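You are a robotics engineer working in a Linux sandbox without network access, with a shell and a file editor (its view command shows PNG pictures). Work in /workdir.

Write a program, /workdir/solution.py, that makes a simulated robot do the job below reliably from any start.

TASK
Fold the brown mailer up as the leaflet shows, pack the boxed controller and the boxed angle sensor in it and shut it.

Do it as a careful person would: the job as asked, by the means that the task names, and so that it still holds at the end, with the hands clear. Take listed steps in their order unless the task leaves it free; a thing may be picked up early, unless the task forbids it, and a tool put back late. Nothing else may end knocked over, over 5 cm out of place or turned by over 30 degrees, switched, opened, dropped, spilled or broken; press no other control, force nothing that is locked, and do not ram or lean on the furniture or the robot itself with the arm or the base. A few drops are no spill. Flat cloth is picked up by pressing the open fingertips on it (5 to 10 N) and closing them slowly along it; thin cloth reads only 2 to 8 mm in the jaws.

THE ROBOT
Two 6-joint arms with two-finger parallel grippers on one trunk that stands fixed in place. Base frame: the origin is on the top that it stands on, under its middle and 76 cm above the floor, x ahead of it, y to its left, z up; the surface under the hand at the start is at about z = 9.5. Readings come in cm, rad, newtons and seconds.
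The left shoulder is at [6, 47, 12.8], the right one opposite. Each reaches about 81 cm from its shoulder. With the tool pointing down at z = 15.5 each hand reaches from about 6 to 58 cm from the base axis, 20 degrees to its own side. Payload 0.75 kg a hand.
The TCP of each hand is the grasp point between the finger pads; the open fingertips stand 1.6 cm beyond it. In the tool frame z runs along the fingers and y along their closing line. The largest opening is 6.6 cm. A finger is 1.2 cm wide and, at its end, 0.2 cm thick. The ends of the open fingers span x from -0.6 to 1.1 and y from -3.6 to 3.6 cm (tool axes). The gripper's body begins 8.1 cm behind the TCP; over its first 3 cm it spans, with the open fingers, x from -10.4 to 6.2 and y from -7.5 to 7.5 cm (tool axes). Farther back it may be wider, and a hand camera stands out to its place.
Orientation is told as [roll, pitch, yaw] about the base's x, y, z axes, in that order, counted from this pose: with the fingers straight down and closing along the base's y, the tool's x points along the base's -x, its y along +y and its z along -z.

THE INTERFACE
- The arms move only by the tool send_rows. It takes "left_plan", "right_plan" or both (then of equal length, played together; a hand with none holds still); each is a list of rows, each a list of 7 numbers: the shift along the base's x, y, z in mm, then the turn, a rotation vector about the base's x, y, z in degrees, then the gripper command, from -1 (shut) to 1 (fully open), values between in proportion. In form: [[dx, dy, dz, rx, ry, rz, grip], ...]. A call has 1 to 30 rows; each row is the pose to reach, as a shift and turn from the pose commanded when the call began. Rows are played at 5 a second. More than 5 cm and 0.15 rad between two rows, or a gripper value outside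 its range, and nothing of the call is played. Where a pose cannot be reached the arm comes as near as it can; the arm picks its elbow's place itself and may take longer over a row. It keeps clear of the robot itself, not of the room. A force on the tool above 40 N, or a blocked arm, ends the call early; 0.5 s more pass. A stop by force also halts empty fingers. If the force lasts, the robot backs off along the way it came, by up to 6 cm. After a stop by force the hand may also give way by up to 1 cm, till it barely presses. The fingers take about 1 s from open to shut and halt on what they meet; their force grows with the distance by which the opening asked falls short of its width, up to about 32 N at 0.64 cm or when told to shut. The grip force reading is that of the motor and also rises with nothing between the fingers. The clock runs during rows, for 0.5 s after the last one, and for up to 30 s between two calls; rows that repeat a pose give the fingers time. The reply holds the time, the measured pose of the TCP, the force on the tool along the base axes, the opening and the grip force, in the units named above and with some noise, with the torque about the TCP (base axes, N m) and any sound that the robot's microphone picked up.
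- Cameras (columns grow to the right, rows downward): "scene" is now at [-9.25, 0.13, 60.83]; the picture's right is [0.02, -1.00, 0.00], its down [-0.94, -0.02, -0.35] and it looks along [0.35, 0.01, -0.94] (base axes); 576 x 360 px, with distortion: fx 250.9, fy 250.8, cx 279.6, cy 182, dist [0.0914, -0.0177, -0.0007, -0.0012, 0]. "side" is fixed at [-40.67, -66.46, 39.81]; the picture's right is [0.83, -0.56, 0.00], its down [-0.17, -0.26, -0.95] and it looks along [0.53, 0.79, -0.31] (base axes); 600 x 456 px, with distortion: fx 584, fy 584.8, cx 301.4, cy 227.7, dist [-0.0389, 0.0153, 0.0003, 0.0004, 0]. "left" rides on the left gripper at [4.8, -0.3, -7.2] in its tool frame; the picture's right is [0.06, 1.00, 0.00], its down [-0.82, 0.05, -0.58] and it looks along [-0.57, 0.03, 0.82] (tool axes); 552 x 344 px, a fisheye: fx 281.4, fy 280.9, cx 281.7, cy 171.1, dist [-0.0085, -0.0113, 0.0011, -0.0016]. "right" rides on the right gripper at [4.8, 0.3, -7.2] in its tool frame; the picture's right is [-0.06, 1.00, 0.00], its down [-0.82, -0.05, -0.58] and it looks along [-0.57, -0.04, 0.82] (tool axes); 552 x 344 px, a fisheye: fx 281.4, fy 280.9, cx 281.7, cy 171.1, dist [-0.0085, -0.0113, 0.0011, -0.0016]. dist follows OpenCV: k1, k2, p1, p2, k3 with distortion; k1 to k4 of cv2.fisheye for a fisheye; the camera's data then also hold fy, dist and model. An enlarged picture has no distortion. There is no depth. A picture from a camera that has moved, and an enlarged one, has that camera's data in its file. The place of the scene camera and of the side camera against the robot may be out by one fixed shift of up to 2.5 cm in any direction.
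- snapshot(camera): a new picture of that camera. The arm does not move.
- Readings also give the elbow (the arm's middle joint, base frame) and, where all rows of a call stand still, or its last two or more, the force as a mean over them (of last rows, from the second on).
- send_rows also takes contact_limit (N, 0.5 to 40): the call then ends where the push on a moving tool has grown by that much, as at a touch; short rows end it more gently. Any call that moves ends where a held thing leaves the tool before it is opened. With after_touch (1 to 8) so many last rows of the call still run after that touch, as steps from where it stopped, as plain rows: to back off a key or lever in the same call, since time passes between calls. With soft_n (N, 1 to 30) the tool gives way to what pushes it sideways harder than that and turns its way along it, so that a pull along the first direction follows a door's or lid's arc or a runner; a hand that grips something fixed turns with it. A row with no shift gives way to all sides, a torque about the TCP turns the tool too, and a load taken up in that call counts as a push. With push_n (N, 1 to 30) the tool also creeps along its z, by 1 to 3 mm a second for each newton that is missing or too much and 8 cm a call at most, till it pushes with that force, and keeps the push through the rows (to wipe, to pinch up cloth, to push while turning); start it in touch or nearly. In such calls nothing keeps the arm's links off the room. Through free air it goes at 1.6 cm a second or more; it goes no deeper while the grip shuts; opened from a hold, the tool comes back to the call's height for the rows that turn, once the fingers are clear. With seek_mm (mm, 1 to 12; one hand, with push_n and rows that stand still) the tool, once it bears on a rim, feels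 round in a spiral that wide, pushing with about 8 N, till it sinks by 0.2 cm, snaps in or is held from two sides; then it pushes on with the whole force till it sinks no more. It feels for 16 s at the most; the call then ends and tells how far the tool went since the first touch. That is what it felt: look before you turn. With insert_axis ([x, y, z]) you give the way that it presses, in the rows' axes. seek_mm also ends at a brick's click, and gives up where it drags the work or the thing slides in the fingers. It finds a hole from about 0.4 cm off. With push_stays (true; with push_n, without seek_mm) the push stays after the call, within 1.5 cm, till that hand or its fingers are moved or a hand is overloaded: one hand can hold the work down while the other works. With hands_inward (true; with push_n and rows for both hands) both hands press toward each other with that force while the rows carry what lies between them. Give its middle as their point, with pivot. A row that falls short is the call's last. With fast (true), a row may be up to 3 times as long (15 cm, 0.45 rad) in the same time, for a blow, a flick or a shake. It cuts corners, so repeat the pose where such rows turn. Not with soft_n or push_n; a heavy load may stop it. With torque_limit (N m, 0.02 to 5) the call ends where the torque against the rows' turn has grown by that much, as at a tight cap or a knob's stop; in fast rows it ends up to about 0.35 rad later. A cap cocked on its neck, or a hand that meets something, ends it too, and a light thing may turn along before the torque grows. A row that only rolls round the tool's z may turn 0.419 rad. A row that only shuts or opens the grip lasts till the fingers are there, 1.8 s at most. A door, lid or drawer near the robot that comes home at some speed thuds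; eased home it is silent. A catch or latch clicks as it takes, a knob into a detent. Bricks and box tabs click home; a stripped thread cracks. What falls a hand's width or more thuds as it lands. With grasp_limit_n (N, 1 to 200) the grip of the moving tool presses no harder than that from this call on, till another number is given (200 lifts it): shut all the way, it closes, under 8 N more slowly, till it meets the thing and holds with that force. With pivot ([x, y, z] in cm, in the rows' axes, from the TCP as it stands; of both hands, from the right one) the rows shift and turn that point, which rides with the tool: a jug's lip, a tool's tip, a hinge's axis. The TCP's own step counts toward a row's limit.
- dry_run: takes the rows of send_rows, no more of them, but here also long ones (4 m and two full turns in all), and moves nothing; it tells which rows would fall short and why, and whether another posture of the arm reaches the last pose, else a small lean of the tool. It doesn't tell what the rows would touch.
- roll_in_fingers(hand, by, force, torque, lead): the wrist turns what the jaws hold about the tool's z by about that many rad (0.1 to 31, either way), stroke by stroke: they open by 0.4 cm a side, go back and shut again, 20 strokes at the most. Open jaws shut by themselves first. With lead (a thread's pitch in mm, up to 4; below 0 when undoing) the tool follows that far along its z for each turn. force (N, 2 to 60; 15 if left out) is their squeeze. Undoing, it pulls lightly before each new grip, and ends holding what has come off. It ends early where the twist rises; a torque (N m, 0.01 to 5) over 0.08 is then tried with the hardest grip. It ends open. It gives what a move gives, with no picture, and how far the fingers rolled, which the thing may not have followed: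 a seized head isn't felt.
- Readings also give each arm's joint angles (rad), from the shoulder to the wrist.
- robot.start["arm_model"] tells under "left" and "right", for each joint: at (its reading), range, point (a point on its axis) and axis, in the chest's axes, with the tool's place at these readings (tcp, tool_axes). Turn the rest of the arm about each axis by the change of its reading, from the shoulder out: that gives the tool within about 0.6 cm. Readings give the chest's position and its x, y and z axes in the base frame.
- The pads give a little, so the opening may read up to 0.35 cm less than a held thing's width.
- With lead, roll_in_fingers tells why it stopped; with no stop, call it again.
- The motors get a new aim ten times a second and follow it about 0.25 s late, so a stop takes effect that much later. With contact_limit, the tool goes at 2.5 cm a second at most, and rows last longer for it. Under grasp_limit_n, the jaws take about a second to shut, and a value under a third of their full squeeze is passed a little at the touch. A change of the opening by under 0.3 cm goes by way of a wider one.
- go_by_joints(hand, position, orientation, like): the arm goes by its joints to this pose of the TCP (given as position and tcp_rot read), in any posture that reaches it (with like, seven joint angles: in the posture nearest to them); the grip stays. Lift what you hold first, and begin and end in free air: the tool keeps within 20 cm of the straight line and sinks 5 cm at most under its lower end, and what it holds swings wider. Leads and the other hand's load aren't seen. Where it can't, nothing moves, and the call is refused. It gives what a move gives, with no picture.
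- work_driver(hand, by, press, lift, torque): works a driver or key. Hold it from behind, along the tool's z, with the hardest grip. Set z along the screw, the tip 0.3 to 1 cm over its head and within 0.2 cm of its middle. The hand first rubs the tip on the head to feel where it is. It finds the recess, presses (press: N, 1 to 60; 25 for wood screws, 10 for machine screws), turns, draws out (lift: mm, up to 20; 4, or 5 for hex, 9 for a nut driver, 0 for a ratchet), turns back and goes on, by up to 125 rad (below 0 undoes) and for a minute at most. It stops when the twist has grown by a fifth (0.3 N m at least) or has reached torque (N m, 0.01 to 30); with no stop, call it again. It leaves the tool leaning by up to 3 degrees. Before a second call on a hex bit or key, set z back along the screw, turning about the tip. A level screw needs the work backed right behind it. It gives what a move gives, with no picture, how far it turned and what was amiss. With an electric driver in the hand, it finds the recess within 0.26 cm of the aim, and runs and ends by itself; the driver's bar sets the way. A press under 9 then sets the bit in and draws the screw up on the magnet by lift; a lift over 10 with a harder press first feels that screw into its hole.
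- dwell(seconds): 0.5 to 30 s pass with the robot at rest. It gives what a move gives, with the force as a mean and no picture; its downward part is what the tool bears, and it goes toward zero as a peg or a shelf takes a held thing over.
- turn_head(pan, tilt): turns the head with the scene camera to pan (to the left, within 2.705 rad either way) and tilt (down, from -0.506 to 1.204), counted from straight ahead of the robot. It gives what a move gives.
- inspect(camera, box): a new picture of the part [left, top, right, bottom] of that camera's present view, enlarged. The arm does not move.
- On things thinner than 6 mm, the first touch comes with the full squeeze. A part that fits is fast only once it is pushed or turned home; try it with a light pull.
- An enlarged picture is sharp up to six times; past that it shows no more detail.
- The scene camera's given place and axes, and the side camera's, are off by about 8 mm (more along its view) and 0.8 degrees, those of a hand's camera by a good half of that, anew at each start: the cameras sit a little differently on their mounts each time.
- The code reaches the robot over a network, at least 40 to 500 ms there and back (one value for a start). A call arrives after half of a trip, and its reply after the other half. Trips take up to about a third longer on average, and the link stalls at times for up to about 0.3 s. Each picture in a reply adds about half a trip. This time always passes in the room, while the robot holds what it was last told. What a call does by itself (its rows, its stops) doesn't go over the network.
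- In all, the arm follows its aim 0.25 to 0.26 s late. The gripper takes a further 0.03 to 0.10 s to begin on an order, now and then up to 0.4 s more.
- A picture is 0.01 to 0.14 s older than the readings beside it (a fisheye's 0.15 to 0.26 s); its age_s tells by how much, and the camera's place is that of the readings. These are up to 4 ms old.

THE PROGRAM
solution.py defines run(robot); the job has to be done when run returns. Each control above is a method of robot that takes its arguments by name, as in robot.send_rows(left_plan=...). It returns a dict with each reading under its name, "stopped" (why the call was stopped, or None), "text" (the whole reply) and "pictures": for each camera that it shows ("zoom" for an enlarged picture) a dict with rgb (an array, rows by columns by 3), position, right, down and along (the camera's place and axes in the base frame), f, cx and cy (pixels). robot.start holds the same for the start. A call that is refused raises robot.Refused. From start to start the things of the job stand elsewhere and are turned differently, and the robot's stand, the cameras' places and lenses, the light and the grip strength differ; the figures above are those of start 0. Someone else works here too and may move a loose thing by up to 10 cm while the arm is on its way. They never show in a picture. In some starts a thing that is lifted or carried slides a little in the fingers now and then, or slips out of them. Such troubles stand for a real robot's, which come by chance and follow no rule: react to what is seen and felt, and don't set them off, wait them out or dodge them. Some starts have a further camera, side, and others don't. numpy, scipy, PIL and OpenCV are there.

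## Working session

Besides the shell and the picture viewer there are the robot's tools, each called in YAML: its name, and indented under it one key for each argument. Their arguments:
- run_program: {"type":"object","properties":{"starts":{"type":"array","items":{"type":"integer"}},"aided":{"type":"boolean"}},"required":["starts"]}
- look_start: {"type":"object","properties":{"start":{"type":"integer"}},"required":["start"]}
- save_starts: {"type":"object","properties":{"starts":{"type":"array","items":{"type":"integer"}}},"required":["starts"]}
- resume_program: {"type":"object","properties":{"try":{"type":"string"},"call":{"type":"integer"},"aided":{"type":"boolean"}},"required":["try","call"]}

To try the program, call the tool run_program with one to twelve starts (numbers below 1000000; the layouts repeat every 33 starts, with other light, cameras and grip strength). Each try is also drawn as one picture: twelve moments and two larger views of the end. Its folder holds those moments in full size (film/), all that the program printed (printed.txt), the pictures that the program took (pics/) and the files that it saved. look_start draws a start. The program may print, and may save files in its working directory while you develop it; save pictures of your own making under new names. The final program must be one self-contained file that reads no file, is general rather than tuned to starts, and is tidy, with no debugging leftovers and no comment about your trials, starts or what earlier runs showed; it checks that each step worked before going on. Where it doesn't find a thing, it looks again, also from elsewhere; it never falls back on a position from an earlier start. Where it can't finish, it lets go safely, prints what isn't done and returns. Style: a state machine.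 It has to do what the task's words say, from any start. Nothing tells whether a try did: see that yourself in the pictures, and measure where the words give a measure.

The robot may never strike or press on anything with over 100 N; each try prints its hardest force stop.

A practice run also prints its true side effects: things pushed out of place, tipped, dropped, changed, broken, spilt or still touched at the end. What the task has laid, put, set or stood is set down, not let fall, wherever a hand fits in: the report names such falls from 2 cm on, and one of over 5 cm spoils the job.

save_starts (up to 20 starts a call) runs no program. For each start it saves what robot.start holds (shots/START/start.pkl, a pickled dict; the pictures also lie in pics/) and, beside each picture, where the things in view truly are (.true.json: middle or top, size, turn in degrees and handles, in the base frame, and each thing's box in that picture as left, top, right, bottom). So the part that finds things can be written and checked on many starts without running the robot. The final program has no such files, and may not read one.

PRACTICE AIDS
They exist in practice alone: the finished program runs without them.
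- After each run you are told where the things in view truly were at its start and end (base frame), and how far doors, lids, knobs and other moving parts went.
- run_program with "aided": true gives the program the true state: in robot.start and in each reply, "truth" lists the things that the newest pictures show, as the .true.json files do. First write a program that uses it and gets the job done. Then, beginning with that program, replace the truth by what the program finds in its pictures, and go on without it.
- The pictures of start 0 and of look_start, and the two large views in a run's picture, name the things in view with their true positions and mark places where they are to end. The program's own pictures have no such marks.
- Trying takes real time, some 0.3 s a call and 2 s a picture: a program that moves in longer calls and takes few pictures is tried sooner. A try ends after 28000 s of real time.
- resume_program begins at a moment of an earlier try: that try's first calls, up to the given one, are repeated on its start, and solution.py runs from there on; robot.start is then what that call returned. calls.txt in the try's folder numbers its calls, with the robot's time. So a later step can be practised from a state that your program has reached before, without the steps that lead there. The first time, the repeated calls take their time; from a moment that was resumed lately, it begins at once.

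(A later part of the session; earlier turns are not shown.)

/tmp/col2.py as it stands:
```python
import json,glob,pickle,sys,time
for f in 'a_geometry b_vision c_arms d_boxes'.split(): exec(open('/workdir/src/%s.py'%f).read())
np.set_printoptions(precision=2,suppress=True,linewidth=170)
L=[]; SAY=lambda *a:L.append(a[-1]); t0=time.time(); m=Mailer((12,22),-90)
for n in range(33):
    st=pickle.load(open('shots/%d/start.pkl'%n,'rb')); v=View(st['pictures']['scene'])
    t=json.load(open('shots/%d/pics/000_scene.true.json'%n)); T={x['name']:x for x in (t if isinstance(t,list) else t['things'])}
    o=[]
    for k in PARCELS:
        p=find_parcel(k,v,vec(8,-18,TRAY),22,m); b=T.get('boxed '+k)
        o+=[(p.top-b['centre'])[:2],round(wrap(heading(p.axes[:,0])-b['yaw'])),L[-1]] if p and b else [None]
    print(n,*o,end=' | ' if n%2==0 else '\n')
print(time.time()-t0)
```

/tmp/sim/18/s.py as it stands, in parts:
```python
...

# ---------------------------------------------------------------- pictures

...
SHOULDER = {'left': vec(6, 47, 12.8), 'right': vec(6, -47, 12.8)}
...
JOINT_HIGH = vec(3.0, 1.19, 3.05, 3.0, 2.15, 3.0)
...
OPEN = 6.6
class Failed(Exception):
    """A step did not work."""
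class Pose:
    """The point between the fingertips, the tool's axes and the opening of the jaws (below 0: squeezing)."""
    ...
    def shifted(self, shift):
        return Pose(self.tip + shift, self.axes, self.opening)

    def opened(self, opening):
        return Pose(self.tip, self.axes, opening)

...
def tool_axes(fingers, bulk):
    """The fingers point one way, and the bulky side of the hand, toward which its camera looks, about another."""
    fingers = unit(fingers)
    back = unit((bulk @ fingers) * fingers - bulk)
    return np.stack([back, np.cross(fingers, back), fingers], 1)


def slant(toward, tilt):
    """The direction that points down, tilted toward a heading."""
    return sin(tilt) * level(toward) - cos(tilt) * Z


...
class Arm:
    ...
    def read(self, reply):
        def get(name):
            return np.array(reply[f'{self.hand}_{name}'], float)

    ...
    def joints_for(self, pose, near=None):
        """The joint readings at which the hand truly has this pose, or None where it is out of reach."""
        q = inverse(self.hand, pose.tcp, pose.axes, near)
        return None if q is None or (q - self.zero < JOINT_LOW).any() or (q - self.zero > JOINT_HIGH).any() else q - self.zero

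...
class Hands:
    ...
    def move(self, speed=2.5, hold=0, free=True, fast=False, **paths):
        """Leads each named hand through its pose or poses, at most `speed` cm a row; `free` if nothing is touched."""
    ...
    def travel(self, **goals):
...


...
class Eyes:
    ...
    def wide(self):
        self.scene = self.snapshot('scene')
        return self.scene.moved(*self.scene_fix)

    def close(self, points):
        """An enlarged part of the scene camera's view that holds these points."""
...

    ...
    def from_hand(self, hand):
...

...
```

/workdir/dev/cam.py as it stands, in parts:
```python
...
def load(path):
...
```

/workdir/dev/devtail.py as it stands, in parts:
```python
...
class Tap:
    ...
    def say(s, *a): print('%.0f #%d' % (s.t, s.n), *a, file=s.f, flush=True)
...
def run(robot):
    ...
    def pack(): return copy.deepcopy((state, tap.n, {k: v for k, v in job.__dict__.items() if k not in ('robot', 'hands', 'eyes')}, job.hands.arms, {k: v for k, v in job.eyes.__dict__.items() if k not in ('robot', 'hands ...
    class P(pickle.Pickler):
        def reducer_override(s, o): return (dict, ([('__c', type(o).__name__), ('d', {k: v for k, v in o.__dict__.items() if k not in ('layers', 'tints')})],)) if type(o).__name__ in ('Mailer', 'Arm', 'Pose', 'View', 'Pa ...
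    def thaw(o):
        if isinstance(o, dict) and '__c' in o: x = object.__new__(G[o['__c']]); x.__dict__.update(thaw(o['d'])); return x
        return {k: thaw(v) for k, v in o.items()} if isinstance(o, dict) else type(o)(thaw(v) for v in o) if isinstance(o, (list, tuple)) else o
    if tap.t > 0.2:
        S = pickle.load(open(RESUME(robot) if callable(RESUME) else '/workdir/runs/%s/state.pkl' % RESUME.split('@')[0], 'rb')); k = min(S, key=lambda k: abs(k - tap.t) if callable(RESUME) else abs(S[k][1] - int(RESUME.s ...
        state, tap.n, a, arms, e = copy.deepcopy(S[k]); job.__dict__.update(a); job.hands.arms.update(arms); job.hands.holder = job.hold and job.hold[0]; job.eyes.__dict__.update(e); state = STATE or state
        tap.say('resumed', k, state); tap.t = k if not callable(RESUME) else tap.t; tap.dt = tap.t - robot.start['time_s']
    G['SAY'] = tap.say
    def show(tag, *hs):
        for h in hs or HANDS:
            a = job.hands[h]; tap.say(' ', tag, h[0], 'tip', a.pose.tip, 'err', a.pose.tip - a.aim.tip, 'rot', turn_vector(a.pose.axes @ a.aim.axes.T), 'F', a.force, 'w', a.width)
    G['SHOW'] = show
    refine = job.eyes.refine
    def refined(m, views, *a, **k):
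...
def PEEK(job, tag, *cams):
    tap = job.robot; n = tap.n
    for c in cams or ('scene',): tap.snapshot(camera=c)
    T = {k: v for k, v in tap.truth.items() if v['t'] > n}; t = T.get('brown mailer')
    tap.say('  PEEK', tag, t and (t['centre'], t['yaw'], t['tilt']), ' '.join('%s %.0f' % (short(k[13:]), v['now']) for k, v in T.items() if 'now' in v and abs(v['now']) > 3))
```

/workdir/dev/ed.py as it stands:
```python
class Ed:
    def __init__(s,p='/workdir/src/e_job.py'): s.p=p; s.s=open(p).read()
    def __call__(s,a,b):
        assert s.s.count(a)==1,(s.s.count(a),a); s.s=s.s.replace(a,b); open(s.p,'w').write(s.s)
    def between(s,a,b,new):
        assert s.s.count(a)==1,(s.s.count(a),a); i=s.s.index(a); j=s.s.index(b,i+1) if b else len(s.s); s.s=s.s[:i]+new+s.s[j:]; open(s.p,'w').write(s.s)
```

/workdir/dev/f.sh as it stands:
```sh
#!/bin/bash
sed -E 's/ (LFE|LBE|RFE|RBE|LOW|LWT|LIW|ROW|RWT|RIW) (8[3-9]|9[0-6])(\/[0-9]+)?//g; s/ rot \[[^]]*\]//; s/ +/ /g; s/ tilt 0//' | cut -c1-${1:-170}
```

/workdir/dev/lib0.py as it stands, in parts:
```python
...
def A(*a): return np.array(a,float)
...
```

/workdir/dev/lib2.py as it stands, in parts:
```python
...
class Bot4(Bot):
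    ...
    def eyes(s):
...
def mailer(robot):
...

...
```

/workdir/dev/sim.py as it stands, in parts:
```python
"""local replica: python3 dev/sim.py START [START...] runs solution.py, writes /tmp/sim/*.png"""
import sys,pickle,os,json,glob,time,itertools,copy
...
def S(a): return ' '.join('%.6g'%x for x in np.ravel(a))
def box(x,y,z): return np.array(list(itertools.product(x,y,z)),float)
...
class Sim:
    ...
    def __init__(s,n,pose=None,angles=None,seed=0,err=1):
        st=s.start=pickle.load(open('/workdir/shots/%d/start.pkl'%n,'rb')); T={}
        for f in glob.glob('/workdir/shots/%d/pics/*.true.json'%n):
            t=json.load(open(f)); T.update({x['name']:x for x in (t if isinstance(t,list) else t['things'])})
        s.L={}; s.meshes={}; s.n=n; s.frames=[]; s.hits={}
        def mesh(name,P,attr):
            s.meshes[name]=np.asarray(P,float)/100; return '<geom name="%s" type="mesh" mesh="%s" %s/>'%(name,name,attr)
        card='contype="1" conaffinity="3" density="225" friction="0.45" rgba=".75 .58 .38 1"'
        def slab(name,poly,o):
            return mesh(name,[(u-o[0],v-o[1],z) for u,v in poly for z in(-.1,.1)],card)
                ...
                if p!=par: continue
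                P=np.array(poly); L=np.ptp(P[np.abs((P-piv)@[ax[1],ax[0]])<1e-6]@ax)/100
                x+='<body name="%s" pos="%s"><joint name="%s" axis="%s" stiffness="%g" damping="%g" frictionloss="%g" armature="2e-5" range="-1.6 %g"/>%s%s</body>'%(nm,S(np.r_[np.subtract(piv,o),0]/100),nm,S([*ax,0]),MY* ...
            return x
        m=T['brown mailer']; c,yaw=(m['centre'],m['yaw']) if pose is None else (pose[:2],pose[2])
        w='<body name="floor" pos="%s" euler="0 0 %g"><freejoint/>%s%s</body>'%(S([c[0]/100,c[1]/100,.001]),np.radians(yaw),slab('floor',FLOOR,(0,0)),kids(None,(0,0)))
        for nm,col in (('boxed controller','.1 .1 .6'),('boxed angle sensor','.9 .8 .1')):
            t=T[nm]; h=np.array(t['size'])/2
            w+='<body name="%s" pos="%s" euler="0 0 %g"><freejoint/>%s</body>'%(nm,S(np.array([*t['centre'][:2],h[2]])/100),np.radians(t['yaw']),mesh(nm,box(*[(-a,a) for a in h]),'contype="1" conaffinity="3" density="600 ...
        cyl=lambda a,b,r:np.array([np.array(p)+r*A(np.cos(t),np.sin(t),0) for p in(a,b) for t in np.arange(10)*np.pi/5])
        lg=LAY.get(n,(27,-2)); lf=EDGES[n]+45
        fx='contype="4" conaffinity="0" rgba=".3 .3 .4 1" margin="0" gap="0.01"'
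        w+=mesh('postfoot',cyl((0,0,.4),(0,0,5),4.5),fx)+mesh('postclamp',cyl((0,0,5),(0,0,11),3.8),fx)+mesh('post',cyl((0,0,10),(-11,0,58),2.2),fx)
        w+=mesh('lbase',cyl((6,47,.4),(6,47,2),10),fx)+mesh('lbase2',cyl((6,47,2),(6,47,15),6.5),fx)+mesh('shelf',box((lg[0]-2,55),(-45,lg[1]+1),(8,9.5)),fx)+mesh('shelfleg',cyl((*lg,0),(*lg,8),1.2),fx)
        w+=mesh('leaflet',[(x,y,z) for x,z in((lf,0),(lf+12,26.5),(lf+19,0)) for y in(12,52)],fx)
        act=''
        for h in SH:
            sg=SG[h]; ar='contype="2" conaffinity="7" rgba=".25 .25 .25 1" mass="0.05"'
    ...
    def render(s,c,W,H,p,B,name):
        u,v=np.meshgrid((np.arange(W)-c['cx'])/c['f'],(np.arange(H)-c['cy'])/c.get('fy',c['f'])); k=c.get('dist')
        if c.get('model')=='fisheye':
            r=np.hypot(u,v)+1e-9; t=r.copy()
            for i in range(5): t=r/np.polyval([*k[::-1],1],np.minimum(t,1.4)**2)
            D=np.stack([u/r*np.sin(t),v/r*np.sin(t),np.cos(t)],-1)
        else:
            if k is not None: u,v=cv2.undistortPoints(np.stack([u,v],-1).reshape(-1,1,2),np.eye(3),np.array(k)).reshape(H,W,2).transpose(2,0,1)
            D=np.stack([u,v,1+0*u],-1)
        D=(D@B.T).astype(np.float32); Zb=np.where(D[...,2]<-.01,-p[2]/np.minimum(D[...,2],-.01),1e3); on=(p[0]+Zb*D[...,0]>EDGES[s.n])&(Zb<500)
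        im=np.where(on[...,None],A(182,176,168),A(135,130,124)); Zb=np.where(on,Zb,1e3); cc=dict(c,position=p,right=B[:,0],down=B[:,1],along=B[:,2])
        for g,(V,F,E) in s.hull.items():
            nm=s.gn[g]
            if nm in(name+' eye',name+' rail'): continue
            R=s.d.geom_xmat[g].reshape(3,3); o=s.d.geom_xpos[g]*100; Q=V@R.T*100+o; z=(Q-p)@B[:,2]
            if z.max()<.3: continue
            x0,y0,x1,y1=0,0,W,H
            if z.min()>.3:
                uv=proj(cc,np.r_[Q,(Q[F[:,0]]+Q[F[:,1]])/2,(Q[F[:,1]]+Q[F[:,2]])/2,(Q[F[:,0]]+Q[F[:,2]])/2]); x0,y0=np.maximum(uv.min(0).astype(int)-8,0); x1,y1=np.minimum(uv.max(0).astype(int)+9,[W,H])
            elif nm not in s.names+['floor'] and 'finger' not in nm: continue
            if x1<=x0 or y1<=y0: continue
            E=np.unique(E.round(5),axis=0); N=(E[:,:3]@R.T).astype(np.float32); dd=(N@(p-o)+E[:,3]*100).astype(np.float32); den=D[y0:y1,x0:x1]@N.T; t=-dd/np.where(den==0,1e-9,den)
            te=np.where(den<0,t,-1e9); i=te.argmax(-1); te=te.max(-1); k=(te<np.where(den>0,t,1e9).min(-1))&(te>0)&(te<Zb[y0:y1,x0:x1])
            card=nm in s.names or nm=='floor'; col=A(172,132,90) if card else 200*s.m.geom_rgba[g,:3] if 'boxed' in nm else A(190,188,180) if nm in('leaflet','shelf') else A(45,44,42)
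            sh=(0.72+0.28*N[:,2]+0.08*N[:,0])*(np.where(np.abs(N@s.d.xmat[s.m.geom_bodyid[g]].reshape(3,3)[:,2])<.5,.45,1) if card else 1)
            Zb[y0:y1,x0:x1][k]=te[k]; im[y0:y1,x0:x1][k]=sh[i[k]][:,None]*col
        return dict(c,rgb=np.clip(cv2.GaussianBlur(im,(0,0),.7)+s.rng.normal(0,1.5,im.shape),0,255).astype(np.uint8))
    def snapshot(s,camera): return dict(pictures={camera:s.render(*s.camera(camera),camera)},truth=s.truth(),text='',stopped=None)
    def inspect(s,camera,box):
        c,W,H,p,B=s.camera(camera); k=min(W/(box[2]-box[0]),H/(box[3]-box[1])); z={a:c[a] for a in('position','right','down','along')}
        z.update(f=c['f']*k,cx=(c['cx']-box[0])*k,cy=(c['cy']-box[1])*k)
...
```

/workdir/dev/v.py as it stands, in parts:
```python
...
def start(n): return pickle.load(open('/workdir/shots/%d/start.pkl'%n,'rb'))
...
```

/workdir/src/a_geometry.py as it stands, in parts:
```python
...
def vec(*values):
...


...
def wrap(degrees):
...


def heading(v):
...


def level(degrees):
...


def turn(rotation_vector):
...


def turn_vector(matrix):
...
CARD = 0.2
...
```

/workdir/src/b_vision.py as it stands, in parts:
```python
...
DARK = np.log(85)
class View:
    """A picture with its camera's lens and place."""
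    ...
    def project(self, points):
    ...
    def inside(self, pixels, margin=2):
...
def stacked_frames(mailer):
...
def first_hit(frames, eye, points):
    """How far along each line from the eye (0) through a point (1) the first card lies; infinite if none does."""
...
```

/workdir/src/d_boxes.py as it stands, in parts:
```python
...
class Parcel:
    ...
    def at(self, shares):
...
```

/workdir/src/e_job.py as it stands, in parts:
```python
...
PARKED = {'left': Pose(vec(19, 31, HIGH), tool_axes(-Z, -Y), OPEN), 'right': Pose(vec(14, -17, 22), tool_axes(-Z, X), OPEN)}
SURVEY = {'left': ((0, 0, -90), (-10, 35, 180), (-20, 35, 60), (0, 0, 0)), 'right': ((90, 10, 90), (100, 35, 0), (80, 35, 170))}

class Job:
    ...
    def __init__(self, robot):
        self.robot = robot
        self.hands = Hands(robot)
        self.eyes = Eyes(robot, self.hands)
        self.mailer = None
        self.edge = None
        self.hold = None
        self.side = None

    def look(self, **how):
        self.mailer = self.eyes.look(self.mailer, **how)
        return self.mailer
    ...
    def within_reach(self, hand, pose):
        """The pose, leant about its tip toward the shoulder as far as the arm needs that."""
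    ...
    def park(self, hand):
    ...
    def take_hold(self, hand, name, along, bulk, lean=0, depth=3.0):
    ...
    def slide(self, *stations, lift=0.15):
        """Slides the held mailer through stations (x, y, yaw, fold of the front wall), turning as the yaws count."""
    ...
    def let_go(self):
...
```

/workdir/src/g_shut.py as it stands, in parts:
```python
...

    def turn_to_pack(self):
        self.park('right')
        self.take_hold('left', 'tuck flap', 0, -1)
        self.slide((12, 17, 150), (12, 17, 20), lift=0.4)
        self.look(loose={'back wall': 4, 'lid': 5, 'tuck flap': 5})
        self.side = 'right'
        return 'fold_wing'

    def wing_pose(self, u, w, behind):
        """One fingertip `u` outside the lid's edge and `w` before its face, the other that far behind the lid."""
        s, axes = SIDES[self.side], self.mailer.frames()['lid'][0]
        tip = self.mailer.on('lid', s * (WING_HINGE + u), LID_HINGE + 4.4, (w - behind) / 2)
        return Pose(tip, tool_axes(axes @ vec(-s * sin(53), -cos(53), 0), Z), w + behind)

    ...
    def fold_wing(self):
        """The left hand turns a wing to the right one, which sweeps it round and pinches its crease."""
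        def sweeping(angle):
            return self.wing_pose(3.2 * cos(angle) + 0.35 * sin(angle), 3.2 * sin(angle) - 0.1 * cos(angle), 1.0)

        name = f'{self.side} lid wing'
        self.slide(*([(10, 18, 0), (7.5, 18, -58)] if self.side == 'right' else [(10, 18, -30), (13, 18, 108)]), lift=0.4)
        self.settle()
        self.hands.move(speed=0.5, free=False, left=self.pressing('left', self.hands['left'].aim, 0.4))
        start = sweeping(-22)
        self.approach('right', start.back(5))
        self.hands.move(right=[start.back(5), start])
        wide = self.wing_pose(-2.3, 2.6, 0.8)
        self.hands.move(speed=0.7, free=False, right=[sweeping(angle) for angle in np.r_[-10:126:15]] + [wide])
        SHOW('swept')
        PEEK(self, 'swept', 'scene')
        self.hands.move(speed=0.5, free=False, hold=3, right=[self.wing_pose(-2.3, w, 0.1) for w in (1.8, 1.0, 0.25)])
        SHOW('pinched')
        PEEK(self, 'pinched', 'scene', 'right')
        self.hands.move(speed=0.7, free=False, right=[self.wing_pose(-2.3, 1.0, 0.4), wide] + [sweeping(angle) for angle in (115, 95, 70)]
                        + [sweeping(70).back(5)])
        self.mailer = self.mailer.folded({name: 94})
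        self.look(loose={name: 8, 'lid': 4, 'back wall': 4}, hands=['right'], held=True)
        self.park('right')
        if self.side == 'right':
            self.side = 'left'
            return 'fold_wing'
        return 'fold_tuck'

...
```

View /tmp/m.png

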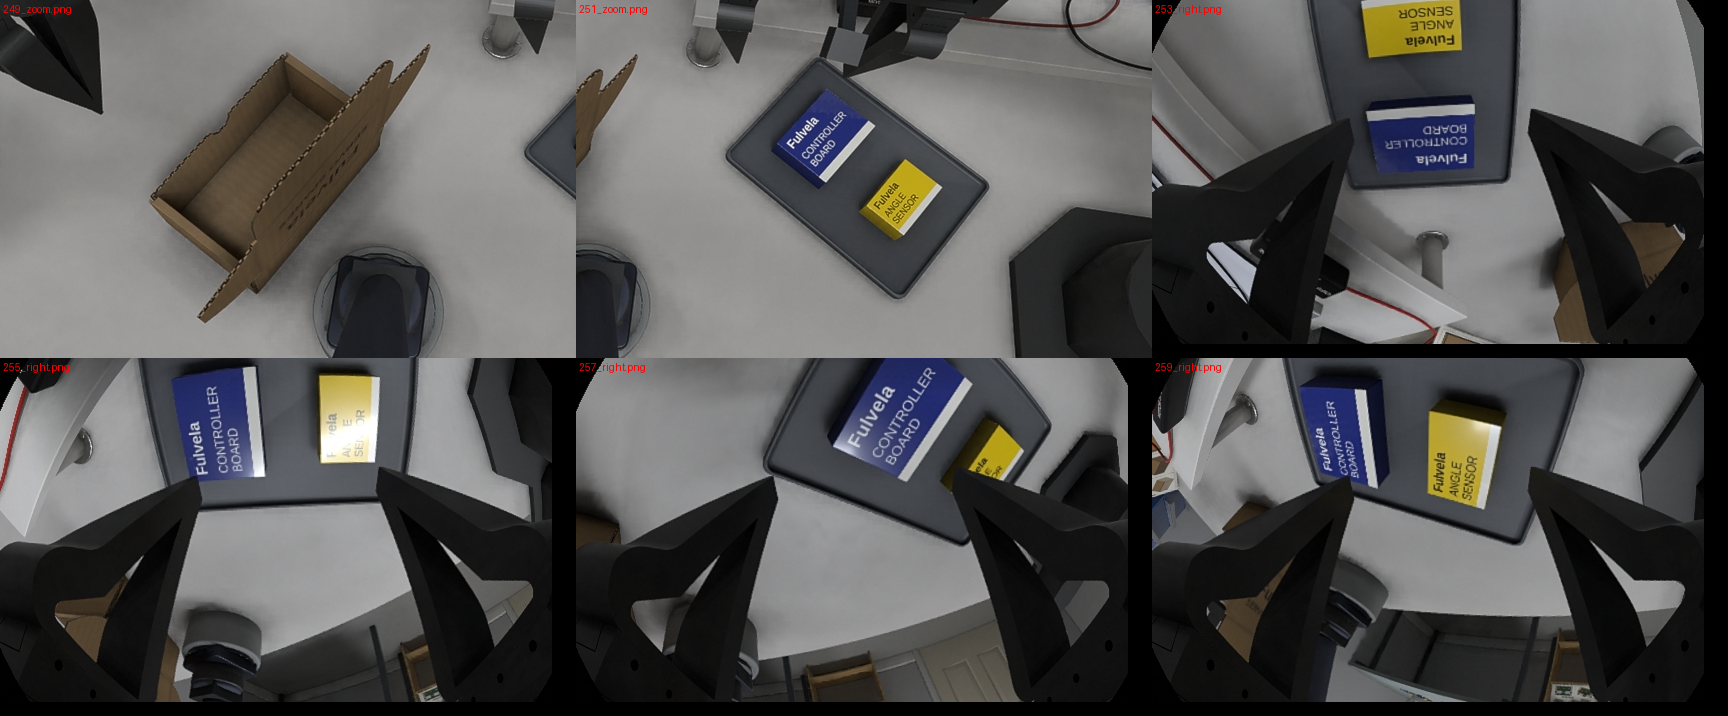

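```bash
cd /workdir && python3 - <<'E'
import sys; sys.path.insert(0,'dev')
from ed import Ed
e=Ed('src/a_geometry.py')
e("from scipy.optimize import least_squares, minimize","from scipy.optimize import least_squares")
e=Ed('src/b_vision.py')
e.between("        red, green, blue = np.moveaxis(np.log(cv2","    def project(self",'''        self.logs = np.log(cv2.GaussianBlur(self.rgb.astype(np.float32), (0, 0), 0.6) + 10)
        red, _, blue = np.moveaxis(self.logs, 2, 0)
        self.layers = np.dstack([red - blue, blue, red])
        self.cast = np.clip(np.median((self.logs - blue[..., None])[red > DARK - 0.5], 0), -0.15, (0.3, 0.15, 0))

''')
e=Ed('dev/devtail.py'); e("('layers', 'tints')","('layers', 'logs')")
open('src/d_boxes.py','w').write('''# ---------------------------------------------------------------- the boxed parts

PARCELS = {'controller': vec(7.8, 5.6, 2.0), 'angle sensor': vec(6.2, 4.0, 1.9)}
BAND = 0.17
TRAY = 0.4


class Parcel:
    """A boxed part: the middle of its top, and its axes (along, across, up). A white band runs along its top."""

    def __init__(self, name, top, axes):
        self.name, self.size, self.top, self.axes = name, PARCELS[name], top, axes

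    def moved(self, shift=(0, 0, 0), rotation_vector=(0, 0, 0)):
        return Parcel(self.name, self.top + self.axes @ shift, self.axes @ turn(rotation_vector))

    @property
    def corners(self):
        return self.top + np.array([(a, b, c) for a in (-0.5, 0.5) for b in (-0.5, 0.5) for c in (-1, 0)]) * self.size @ self.axes.T

    def match(self, view, reach, pitch, mailer):
        """Shifts the parcel within the plane of its top to where a view best shows its colour and its edges.

        Gives a score from 0 to 1 and the shifted parcel. Where the mailer hides the top, it counts as half seen."""
        length, width = np.round(self.size[:2] / pitch).astype(int)
        band, spare = round(BAND * width), round(reach / pitch)
        along, across = (pitch * (np.arange(n + 2 * spare + 1) - n / 2 - spare) for n in (length, width))
        points = self.top + np.dstack(np.meshgrid(along, across)) @ self.axes[:, :2].T
        pixels = view.project(points)
        logs = cv2.remap(view.logs, pixels.astype(np.float32), None, cv2.INTER_LINEAR) - view.cast
        tint = logs[..., :2] - logs[..., 2:]
        colour = np.clip((-0.1 - tint[..., 0]) / 0.3 if self.name == 'controller' else (tint.min(2) - 0.45) / 0.4, 0, 1)
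        sides, ends = (np.tanh(np.linalg.norm(np.gradient(logs, axis=axis), axis=2) / 0.25) for axis in (0, 1))
        shown = view.inside(pixels)
        hidden = 0 if mailer is None else first_hit(stacked_frames(mailer), view.position, points.reshape(-1, 3)).reshape(shown.shape) < 0.98

        def mean(values, rows, columns):
            sums = cv2.integral(np.where(hidden, 0.4, values * shown))
            (top, bottom), (left, right) = ([slice(k, k + 2 * spare + 1) for k in (a, b + 1)] for a, b in (rows, columns))
            area = (rows[1] - rows[0] + 1) * (columns[1] - columns[0] + 1)
            return (sums[bottom, right] - sums[top, right] - sums[bottom, left] + sums[top, left]) / area

        edges = sum(mean(sides, (row, row), (0, length)) for row in (0, band, width))
        edges += sum(mean(ends, (0, width), (column, column)) for column in (0, length))
        filled = mean(colour, (band, width), (0, length)) - 0.5 * mean(colour, (0, band), (0, length))
        scores = edges / 5 * np.sqrt(np.clip(filled, 0, 1))
        row, column = np.unravel_index(scores.argmax(), scores.shape)
        return scores.max(), self.moved(pitch * vec(column - spare, row - spare, 0))


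def best_match(parcels, *how):
    return max((parcel.match(*how) for parcel in parcels), key=lambda result: result[0])


def find_parcel(name, view, near, reach, mailer=None):
    """The parcel of that name, lying flat on the level of `near` and within `reach` of it; None if it is not seen."""
    found = Parcel(name, near + PARCELS[name][2] * Z, np.eye(3))
    for angles, reach, pitch in ((range(0, 360, 8), reach, 0.3), (np.r_[-8:9:2, 172:189:2], 1.8, 0.15), (range(-2, 3), 0.4, 0.1)):
        score, found = best_match([found.moved(rotation_vector=angle * Z) for angle in angles], view, reach, pitch, mailer)
    SAY('  parcel', name, found.top, round(heading(found.axes[:, 0]), 1), round(float(score), 2))
    return found if score > 0.3 else None


''')
E
python3 /tmp/col2.py; cat > /tmp/col3.py <<'E'
import json,glob,pickle,sys,time
from PIL import Image
for f in 'a_geometry b_vision c_arms d_boxes'.split(): exec(open('/workdir/src/%s.py'%f).read())
np.set_printoptions(precision=2,suppress=True,linewidth=170)
SAY=print; ims=[]
for f in sorted(glob.glob('runs/055_start6/pics/*.png')):
    j=json.load(open(f[:-3]+'json')); j['rgb']=np.array(Image.open(f).convert('RGB')); v=View(j); im=v.rgb.copy()
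    for k in PARCELS:
        p=find_parcel(k,v,vec(16,-22,TRAY),12)
        if p:
            for c in v.project(p.corners[1::2]): cv2.circle(im,tuple(int(a) for a in c),3,(255,0,0),-1)
    ims.append(im[:344,:552])
cv2.imwrite('/tmp/m.png',cv2.resize(np.vstack([np.hstack(ims[:3]),np.hstack(ims[3:6])]),None,fx=.7,fy=.7)[...,::-1])
E
python3 /tmp/col3.py
```

```text
0 [0.05 0.08] 0 0.59 [0.28 0.25] 0 0.76 | 1 [-0.84  1.52] 1 0.61 [-0.67  1.25] 2 0.74
2 [-1.49  0.71] 1 0.61 [-1.14  0.6 ] 0 0.72 | 3 [ 0.3  -0.72] 1 0.58 [ 0.27 -0.63] 0 0.66
4 [-0.2   2.31] -1 0.57 [0.1  2.09] 0 0.71 | 5 [-0.28  0.76] 0 0.56 [-0.4   0.52] 1 0.65
6 [0.86 1.35] 0 0.56 [1.   1.45] 0 0.71 | 7 [-0.39  2.01] 1 0.65 [-0.09  1.8 ] 0 0.76
8 [0.98 0.35] 1 0.57 [1.07 0.72] -1 0.65 | 9 [-1.09  0.15] -1 0.47 [-0.68  0.15] -2 0.56
10 [-0.23  1.26] -1 0.59 [-0.21  0.85] 0 0.7 | 11 [-1.44  0.78] 1 0.61 [-1.21  0.51] 0 0.69
12 [0.43 2.16] 0 0.61 [0.31 2.4 ] 0 0.78 | 13 [ 0.48 -0.03] -1 0.63 [ 0.3  -0.35] -1 0.74
14 [ 0.06 -1.05] 2 0.62 [ 0.31 -1.14] 1 0.78 | 15 [-1.3   0.85] 0 0.59 [-1.39  0.79] -1 0.79
16 [-0.99  1.85] 1 0.62 [-0.62  1.57] 1 0.75 | 17 [-2.41  3.39] 0 0.56 [-1.88  3.14] 0 0.7
18 [-2.65  0.79] 1 0.65 [-2.36  0.63] 1 0.77 | 19 [0.83 0.78] 1 0.58 [0.93 0.84] 0 0.74
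20 [-2.04 -0.57] 0 0.6 [-2.26 -0.33] -1 0.75 | 21 [-0.98  0.77] 0 0.55 [-0.88  0.58] 1 0.67
22 [-1.19  1.38] 1 0.51 [-1.02  0.95] 0 0.62 | 23 [ 1.07 -0.62] 0 0.64 [ 0.96 -0.62] 0 0.73
24 [0.11 1.36] 0 0.51 [0.12 1.06] 0 0.58 | 25 [0.64 0.15] 0 0.58 [0.77 0.01] 1 0.73
26 [-0.44 -0.64] 0 0.56 [-0.53 -0.71] 0 0.61 | 27 [0.32 0.02] -1 0.61 [0.29 0.21] -2 0.76
28 [-0.63  0.57] 1 0.58 [-0.38  0.23] 0 0.75 | 29 [-0.21  1.15] 0 0.61 [-0.54  1.13] 0 0.69
30 [-1.27 -0.7 ] -2 0.66 [-1.01 -0.51] -1 0.79 | 31 [-1.45 -0.33] 0 0.6 [-1.6  -0.74] 0 0.71
32 [0.39 1.02] -1 0.64 [0.5  0.67] 0 0.78 | 499.70906352996826
  parcel controller [ 18.61 -12.28   2.4 ] 146.0 0.06
  parcel angle sensor [  1.5  -35.86   2.3 ] -10.0 0.0
  parcel controller [ 20.09 -18.01   2.4 ] -34.0 0.56
  parcel angle sensor [ 15.15 -25.06   2.3 ] -35.0 0.73
  parcel controller [ 20.12 -18.15   2.4 ] -35.0 0.74
  parcel angle sensor [ 15.1  -25.15   2.3 ] -35.0 0.93
  parcel controller [ 19.17 -19.56   2.4 ] -30.0 0.65
  parcel angle sensor [ 15.16 -26.21   2.3 ] 147.0 0.64
  parcel controller [ 19.8  -20.07   2.4 ] -31.0 0.65
  parcel angle sensor [ 15.45 -27.14   2.3 ] -32.0 0.33
  parcel controller [ 20.29 -19.67   2.4 ] -32.0 0.53
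  parcel angle sensor [ 17.54 -27.37   2.3 ] 62.0 0.49
  parcel controller [ 19.34 -19.87   2.4 ] 151.0 0.64
  parcel angle sensor [ 15.3  -27.93   2.3 ] -31.0 0.64
```

View /tmp/m.png

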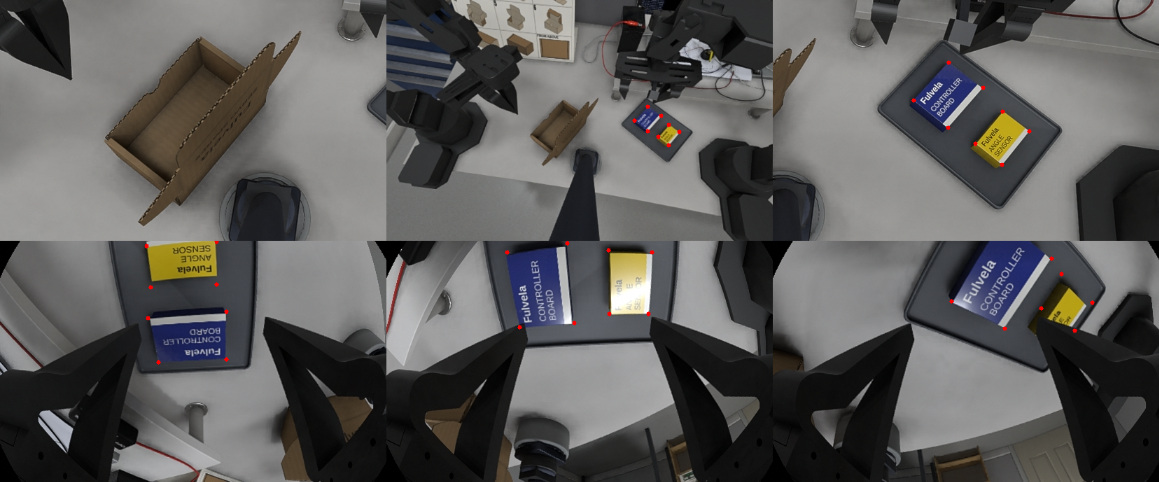

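```bash
cd /workdir && python3 - <<'E'
import sys; sys.path.insert(0,'dev')
from ed import Ed
e=Ed('src/d_boxes.py')
e('''        shown = view.inside(pixels)
        hidden = 0 if mailer is None else first_hit(stacked_frames(mailer), view.position, points.reshape(-1, 3)).reshape(shown.shape) < 0.98
''','''        hidden = ~view.inside(pixels)
        if mailer:
            hidden |= first_hit(stacked_frames(mailer), view.position, points.reshape(-1, 3)).reshape(hidden.shape) < 0.98
''')
e("np.where(hidden, 0.4, values * shown)","np.where(hidden, 0.4, values)")
e("Where the mailer hides the top, it counts as half seen.","What is out of sight counts as half seen.")
e("def match(self, view, reach, pitch, mailer):","def match(self, view, reach, pitch, mailer=None):")
e=Ed('src/e_job.py')
e("        self.side = None\n","        self.side = None\n        self.unpacked = list(PARCELS)\n        self.load = None\n")
e=Ed('src/g_shut.py')
e.between("    def turn_to_pack(self):","    def wing_pose(self",'''    def hold_tuck(self):
        self.park('right')
        self.take_hold('left', 'tuck flap', 0, -1)
        self.side = 'right'
        return 'fold_wing'

''')
e("self.slide(*([(10, 18, 0), (7.5, 18, -58)]","self.slide(*([(11, 18, 10), (7.5, 18, -58)]")
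open('src/f_pack.py','w').write('''    # ---- packing

    def turn_to_pack(self):
        self.take_hold('left', 'tuck flap', 0, -1)
        self.slide((12, 17, self.mailer.yaw), (12, 17, 20), (12, 11.5, 20), lift=0.4)
        self.let_go()
        self.park('left')
        self.look(loose={'back wall': 4, 'lid': 5, 'tuck flap': 5})
        return 'place' if self.load else 'pick'

    def relay(self, goal):
        """Takes the right hand to a pose by way of the open space between post and shelf, where it does its turning."""
        def at_hub(pose):
            swivel = heading(HUB - SHOULDER['right']) - heading(pose.tip - SHOULDER['right'])
            return Pose(HUB, turn(swivel * Z) @ pose.axes, goal.opening)

        for pose in (at_hub(self.hands['right'].aim), at_hub(goal), goal):
            self.hands.travel(right=pose)

    def grasp(self, parcel, bulk):
        """The pose that holds a parcel by its long sides, with the hand's bulk toward the end nearer to `bulk`."""
        end = parcel.axes[:, 0] * np.sign(parcel.axes[:, 0] @ bulk)
        tip = parcel.top + (parcel.size[0] / 2 - 2.6) * end - 1.2 * Z
        return Pose(tip, tool_axes(slant(heading(-end), 4), end), OPEN)

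    def room(self, pose):
        """How far the right hand, low over the table, keeps from the shelf, the post, its own base and its roll's limit."""
        joints = self.hands['right'].joints_for(pose)
        if joints is None:
            return -np.inf
        rim = (pose.tip + HAND_RIM @ pose.axes.T)[:, :2]
        return min(SHELF - rim[:, 0].max(), np.linalg.norm(rim, axis=1).min() - 3.8,
                   np.linalg.norm(rim - SHOULDER['right'][:2], axis=1).min() - 6.5, 40 * (JOINT_HIGH[5] - 0.04 - abs(joints[5])))

    def seek(self, name):
        """Looks for a parcel on the right of the table: from the head, then from the hand in several places."""
        parcel = find_parcel(name, self.eyes.wide(), vec(6, -16, TRAY), 19)
        for x, y, bulk in ((14, -14, 150), (14, -26, 180), (12, -22, 0), (13, -8, 60)):
            if parcel:
                break
            self.relay(Pose(vec(x, y, 14), tool_axes(-Z, level(bulk)), OPEN))
            parcel = find_parcel(name, self.eyes.from_hand('right'), vec(x, y, TRAY) + 8 * level(bulk), 14)
        if not parcel:
            raise Failed(f'the boxed {name} is not to be found')
        return parcel

    def pick(self):
        name, arm = self.unpacked[0], self.hands['right']
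        parcel = self.seek(name)
        bulk = max((parcel.axes[:, 0], -parcel.axes[:, 0]), key=lambda end: self.room(self.grasp(parcel, end)))
        SAY('  room', [self.room(self.grasp(parcel, k * parcel.axes[:, 0])) for k in (1, -1)])
        viewing = self.grasp(parcel, bulk).shifted(6 * Z - 4 * bulk)
        self.relay(viewing.shifted(3 * Z))
        self.hands.move(hold=1, right=viewing)
        seen = find_parcel(name, self.eyes.from_hand('right'), parcel.top * [1, 1, 0] + TRAY * Z, 4)
        if not seen or np.linalg.norm(seen.top - parcel.top) > 2.5:
            raise Failed(f'the boxed {name} is not where it was')
        grip = self.grasp(seen, bulk)
        self.hands.move(hold=1, right=grip.shifted(2.2 * Z))
        self.hands.move(speed=0.6, free=False, right=grip)
        SHOW('down', 'right')
        if arm.pose.tip[2] > grip.tip[2] + 0.6:
            raise Failed(f'the fingers came down on the boxed {name}')
        self.hands.move(free=False, hold=2, right=[grip.opened(seen.size[1] - 0.2), grip.opened(seen.size[1] - 1)])
        SHOW('gripped', 'right')
        self.load = Parcel(name, (seen.top - arm.pose.tip) @ arm.pose.axes * [1, 0, 1], arm.pose.axes.T @ seen.axes)
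        self.check_load()
        self.hands.holder = 'right'
        self.hands.move(speed=1.5, free=False, right=arm.aim.shifted(6 * Z))
        return 'place'

    def check_load(self):
        if abs(self.hands['right'].width - self.load.size[1] + 0.1) > 0.45:
            raise Failed(f'the right hand has not got the boxed {self.load.name}')

    def loaded(self, pose):
        """The parcel in the right hand, with that hand at this pose."""
        return Parcel(self.load.name, pose.tip + pose.axes @ self.load.top, pose.axes @ self.load.axes)

    def weigh_up_load(self):
        """Sees how the parcel now sits between the fingers."""
        self.check_load()
        pose, view = self.hands['right'].pose, self.eyes.from_hand('right')
        found = self.loaded(pose)
        for depth, tilt, reach, pitch in ((0.6, 10, 2.1, 0.15), (0.2, 3, 0.6, 0.1)):
            score, found = best_match([found.moved(i * depth * Z, j * tilt * Y) for i in range(-2, 3) for j in range(-2, 3)], view, reach, pitch)
        SAY('  load', round(float(score), 2), (found.top - self.loaded(pose).top) @ found.axes, turn_vector(self.loaded(pose).axes.T @ found.axes))
        if score > 0.3:
            self.load = Parcel(found.name, (found.top - pose.tip) @ pose.axes, pose.axes.T @ found.axes)

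    def inside(self, u, v, w, opening):
        """The right hand in the mailer, its jaws closing across it, leaning so as to clear both lid and front wall."""
        lean = np.interp(v, (-2, 0.5), (3, 17))
        return Pose(self.mailer.at(u, v, w), tool_axes(slant(self.mailer.yaw + 90, lean), self.mailer.along(0, -1)), opening)

    def place(self):
        name, arm = self.load.name, self.hands['right']
        u, squeeze = BERTHS[name], arm.aim.opening

        def down():
            pose = self.inside(u, -1, 1, squeeze)
            corners = (self.loaded(pose).corners - self.mailer.origin) @ self.mailer.axes
            pose = self.inside(u, np.clip(-1 + 0.4 - corners[:, 1].mean(), -2, 0.8), 1, squeeze)
            return pose.shifted((CARD - self.loaded(pose).corners[:, 2].min()) * Z)

        self.relay(self.within_reach('right', down().shifted(9.5 * Z)))
        self.look()
        self.weigh_up_load()
        if np.linalg.norm(self.mailer.origin[:2] - (12, 11.5)) > 2 or abs(wrap(self.mailer.yaw - 25)) > 15:
            self.relay(PARKED['right'].opened(squeeze))
            return 'turn_to_pack'
        self.hands.move(hold=1, right=self.within_reach('right', down().shifted(7 * Z)))
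        self.hands.move(speed=0.6, free=False, right=down().shifted(5 * Z))
        SHOW('entering', 'right')
        PEEK(self, 'entering', 'scene', 'right')
        self.hands.move(speed=0.8, free=False, hold=1, right=[down().shifted(0.7 * Z), down().shifted(0.2 * Z), down().shifted(-0.2 * Z)])
        SHOW('set down', 'right')
        self.hands.holder = None
        free = down().opened(self.load.size[1] + 0.8)
        self.hands.move(free=False, hold=2, right=[down().opened(self.load.size[1]), free])
        self.hands.move(speed=1.5, free=False, right=[free.shifted(2 * Z), self.within_reach('right', free.shifted(8.5 * Z))])
        self.load = None
        self.unpacked.remove(name)
        return 'make_room' if self.unpacked else 'hold_tuck'

    def make_room(self):
        """Spreads the fingers between the first parcel and the far side wall, which shoves that parcel aside."""
        self.look()
        find_parcel('controller', self.eyes.from_hand('right'), self.mailer.at(0, 0, CARD / 2), 5, self.mailer)
        low = self.inside(-2.8, 0.2, 0.7, 0.2)
        self.hands.move(hold=1, right=self.within_reach('right', low.shifted(7 * Z)))
        self.hands.move(speed=1, free=False, right=low)
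        self.hands.move(free=False, hold=1, right=[low.opened(opening) for opening in np.arange(0.7, 5.3, 0.5)])
        SHOW('spread', 'right')
        self.hands.move(speed=1.5, free=False, right=[low.opened(4), self.within_reach('right', low.opened(4).shifted(9 * Z))])
        self.relay(PARKED['right'])
        self.look()
        find_parcel('controller', self.eyes.close(np.array([self.mailer.at(u, v) for u in (-9, 9) for v in (-6, 6)])), self.mailer.at(0, 0, CARD / 2), 5, self.mailer)
        return 'pick'

''')
e=Ed('src/e_job.py')
e("SURVEY = ","""HUB = vec(13, -15, 12)
SHELF = 25.0
HAND_RIM = np.array([(-11.3, 2.3, -12), (-11.3, -2.3, -12), (5.8, 0, -9.7), (0, 7.5, -10), (0, -7.5, -10)])
BERTHS = {'controller': 1.2, 'angle sensor': -2.4}
SURVEY = """)
e=Ed('dev/devtail.py')
e("job.__dict__.update(a);","job.__dict__.update(a);")
e("""    tap.say('  PEEK', tag,""","""    for k in ('boxed controller', 'boxed angle sensor'):
        if k in T and t and np.linalg.norm(np.subtract(T[k]['centre'], t['centre'])[:2]) < 9: tap.say('  PEEK', k, np.subtract(T[k]['centre'], t['centre']) @ turn(t['yaw'] * Z), wrap(T[k]['yaw'] - t['yaw']), T[k]['tilt'])
    tap.say('  PEEK', tag,""")
# replica: band on the boxes, tray
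e=Ed('dev/sim.py')
e("""            Zb[y0:y1,x0:x1][k]=te[k]; im[y0:y1,x0:x1][k]=sh[i[k]][:,None]*col
""","""            Zb[y0:y1,x0:x1][k]=te[k]; im[y0:y1,x0:x1][k]=sh[i[k]][:,None]*col
            if 'boxed' in nm:
                bd=s.m.geom_bodyid[g]; l=(p+te[k][:,None]*D[y0:y1,x0:x1][k]-s.d.xpos[bd]*100)@s.d.xmat[bd].reshape(3,3); hw=2.8 if 'contr' in nm else 2.0
                im[y0:y1,x0:x1][k]=np.where((l[:,2:]<.93),.45*col,np.where(l[:,1:2]<-.66*hw,A(200,200,200),col))
""")
e("S(np.array([*t['centre'][:2],h[2]])/100)","S(np.array([*t['centre'][:2],h[2]+.4])/100)")
e("        cyl=lambda a,b,r:","        w+=mesh('tray',box((-10,10),(-6.5,6.5),(0,.4))@Rot.from_euler('z',t['yaw']+90,degrees=True).as_matrix().T+[*np.add(t['centre'],T['boxed controller']['centre'])[:2]/2,0],'contype=\"3\" conaffinity=\"3\" rgba=\".3 .3 .3 1\"')\n        cyl=lambda a,b,r:")
e("if nm in('leaflet','shelf') else","if nm in('leaflet','shelf') else A(75,76,80) if nm=='tray' else")
E
dev/par.sh "18 6" resume=turn_to_pack; cat /tmp/o6 | dev/f.sh | head -50
```

```text
start 18 t 571 peak 38 {'name': 'brown mailer', 'centre': [13.8, 14.4, 0.1], 'yaw': 168.2, 'tilt': 0} FW 81 BW 91 L 84 TF 93 RFE 88 RBE 89 ROW 88 RWT 85 RIW 84 RLWi 102 LFE 88 LBE 89 LOW 89 LWT 86 LIW 84 LLWi 101 {'right', 'left'}
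  near left d405/right rail -0.0 @344-347
  near postclamp/right rail 1.1 @415-419; 1.5 @455-457
  near left d405/right d405 1.1 @515-515; 1.2 @519-519
start 6 t 523 peak 9 {'name': 'brown mailer', 'centre': [14.1, 14.7, 0.1], 'yaw': 168.9, 'tilt': 0} FW 80 BW 91 L 78 TF 96 RFE 88 RBE 89 ROW 88 RWT 85 RIW 84 RLWi 102 LFE 88 LBE 89 LOW 89 LWT 86 LIW 84 LLWi 100 {'right', 'left'}
  near shelf/right finger-1 0.2 @347-348
  near postclamp/right rail 0.8 @371-376; 1.1 @407-410
start 6 t 523 peak 9 {'name': 'brown mailer', 'centre': [14.1, 14.7, 0.1], 'yaw': 168.9, 'tilt': 0} FW 80 BW 91 L 78 TF 96 RLWi 102 LLWi 100 {'right', 'left'}
 near shelf/right finger-1 0.2 @347-348
 near postclamp/right rail 0.8 @371-376; 1.1 @407-410
318 #187 STATE turn_to_pack
322 #190 look 217 0.99 at [ 9.27 10.55 0.1 ] yaw 151.4 err [0.07 0.25 0. ] 0.3 FW 81/82 BW 91/90 RW
325 #192 hold l tip [ 7.08 6.48 18.44] err [0.02 0. 0.03] F [-0. -0.1 0. ] w 0.2
340 #199 look 202 0.99 at [11.97 11.51 0.1 ] yaw 20.2 err [0.07 0.31 0. ] 0.3 FW 82/82 BW 91/90 RWT
340 #199 STATE pick
340 #200 parcel controller [ 19.45 -19.09 2.4 ] -34.0 0.68
340 #200 room [np.float64(-6.8576815859492655), np.float64(2.387486220785643)]
347 #205 parcel controller [ 19.31 -18.83 2.4 ] -35.0 0.9
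350 #207 down r tip [ 18.25 -18.09 1.2 ] err [ 0. -0. -0.] F [0. 0. 0.] w 6.6
351 #208 gripped r tip [ 18.25 -18.1 1.22] err [ 0. -0.01 0.02] F [ 0. -0.2 0.8] w 5.58
353 #209 STATE place
361 #213 look 148 0.99 at [11.96 11.49 0.1 ] yaw 20.1 err [0.06 0.29 0. ] 0.2 FW 82/82 BW 91/91 RWT
361 #214 load 0.76 [0.01 0. 0.2 ] [ 0. -3. -0.]
363 #216 entering r tip [13.42 11.04 6.23] err [ 0.02 -0. -0.01] F [ 0. 0. -0.5] w 5.59
363 #218 PEEK boxed controller [1.19 0.64 6.7 ] 89.69999999999999 5
363 #218 PEEK entering ([11.9, 11.2, 0.1], 19.8, 0) FW 82 BW 91
365 #219 set down r tip [13.4 11.04 1.02] err [ 0. -0. -0.01] F [ 0. 0. -0.5] w 5.59
369 #221 STATE make_room
369 #222 look 143 0.99 at [11.96 11.49 0.1 ] yaw 20.1 err [0.06 0.29 0. ] 0.3 FW 82/82 BW 91/91 RWT
369 #223 parcel controller [12.96 12.22 2.2 ] 110.0 0.92
375 #226 spread r tip [ 9.32 10.77 0.94] err [0.06 0.06 0.14] F [ 0.2 -0.3 1.9] w 5.16
383 #231 look 200 0.99 at [11.8 11.36 0.1 ] yaw 19.0 err [0.1 0.26 0. ] 0.2 FW 82/82 BW 91/91 RWT
383 #232 parcel controller [14.98 13.23 2.2 ] 110.0 0.91
383 #232 STATE pick
383 #233 parcel angle sensor [ 14.5 -26.27 2.3 ] -34.0 0.7
383 #233 room [np.float64(-1.241132585893503), np.float64(6.677575104753341)]
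390 #238 parcel angle sensor [ 14.26 -25.99 2.3 ] -34.0 0.86
393 #240 down r tip [ 13.85 -25.71 1.1 ] err [-0. 0.01 0. ] F [ 0. -0. 0.] w 6.6
394 #241 gripped r tip [ 13.86 -25.71 1.11] err [0.01 0.01 0.01] F [ 0. -0. 0.7] w 3.98
396 #242 STATE place
404 #246 look 147 1.00 at [11.8 11.36 0.1 ] yaw 19.0 err [0.1 0.26 0. ] 0.3 FW 82/82 BW 91/91 RWT
404 #247 load 0.94 [0.1 0. 0.2] [0. 0. 0.]
406 #249 entering r tip [ 9.62 10.42 6.1 ] err [ 0.04 -0. -0.01] F [ 0. 0. -0.3] w 3.98
406 #251 PEEK boxed controller [3.51 0.71 1.1 ] 91.10000000000002 0
406 #251 PEEK boxed angle sensor [-2.4 0.39 6.6 ] 89.60000000000002 9
406 #251 PEEK entering ([11.7, 11.1, 0.1], 18.7, 0) FW 82 BW 91
409 #252 set down r tip [ 9.57 10.43 0.95] err [-0.01 0.01 0.04] F [-0. -0.3 0.7] w 3.98
412 #254 STATE hold_tuck
418 #259 look 163 0.98 at [11.8 11.35 0.1 ] yaw 19.0 err [0.1 0.25 0. ] 0.3 FW 82/82 BW 91/91 RWT
421 #261 hold l tip [10.33 15.65 18.39] err [ 0.01 0.01 -0.01] F [ 0.1 -0.1 0. ] w 0.2
421 #261 STATE fold_wing
427 #264 look 227 0.96 at [ 7.81 18.03 0.1 ] yaw -57.9 err [ 0.11 0.23 -0. ] 0.3 FW 82/82 BW 90/91
428 #265 hold l tip [11.72 20.49 18.37] err [-0.01 -0.01 -0.03] F [ 0.1 0.1 -0.1] w 0.2
438 #270 swept l tip [11.5 20.65 18.32] err [-0.19 -0.02 0.32] F [0. 0.3 0.4] w 0.19
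438 #270 swept r tip [14.23 15.69 10.55] err [ 0.54 -0.2 -0.19] F [ 2.1 -4. 0.4] w 3.41
438 #271 PEEK boxed controller [3.52 0.79 1.1 ] 90.89999999999998 0
438 #271 PEEK boxed angle sensor [-2.48 0.34 1.1 ] 89.19999999999999 0
```

```bash
cd /workdir && cat > /tmp/sh.py <<'E'
import json,glob,pickle,sys,time
for f in 'a_geometry b_vision c_arms d_boxes'.split(): exec(open('/workdir/src/%s.py'%f).read())
SAY=lambda *a:0; ims=[]
for n in (1,6,15,24):
    st=pickle.load(open('shots/%d/start.pkl'%n,'rb')); v=View(st['pictures']['scene'])
    t=json.load(open('shots/%d/pics/000_scene.true.json'%n)); T={x['name']:x for x in (t if isinstance(t,list) else t['things'])}
    p=find_parcel('controller',v,vec(*T['boxed controller']['centre'][:2],TRAY),5); v=v.moved(-(p.top-T['boxed controller']['centre'])*[1,1,0],np.zeros(3))
    x,y=np.meshgrid(np.arange(36,14,-.06),np.arange(-8,-34,-.06),indexing='ij'); im=cv2.remap(v.rgb,v.project(np.stack([x,y,0*x+9.5],-1)).astype(np.float32),None,cv2.INTER_CUBIC)
    for a in range(18,34,2): r=int((36-a)/.06); cv2.line(im,(0,r),(14,r),(255,0,0)); cv2.putText(im,str(a),(16,r+4),0,.4,(255,0,0))
    ims.append(im); print(T.get('black switch box'))
cv2.imwrite('/tmp/m.png',cv2.resize(np.hstack(ims),None,fx=.8,fy=.8)[...,::-1])
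E
python3 /tmp/sh.py | cut -c1-150
```

```text
{'name': 'black switch box', 'centre': [28.8, -21.0, 10.5], 'size': [7.0, 3.2, 2.0], 'yaw': -90.0, 'tilt': 0, 'foot_top_z': [9.5, 11.5], 'box': [347, 
{'name': 'black switch box', 'centre': [28.8, -21.0, 10.5], 'size': [7.0, 3.2, 2.0], 'yaw': -90.0, 'tilt': 0, 'foot_top_z': [9.5, 11.5], 'box': [359, 
{'name': 'black switch box', 'centre': [23.8, -16.0, 10.5], 'size': [7.0, 3.2, 2.0], 'yaw': -90.0, 'tilt': 0, 'foot_top_z': [9.5, 11.5], 'box': [379, 
{'name': 'black switch box', 'centre': [28.8, -11.0, 10.5], 'size': [7.0, 3.2, 2.0], 'yaw': -90.0, 'tilt': 0, 'foot_top_z': [9.5, 11.5], 'box': [347, 
```

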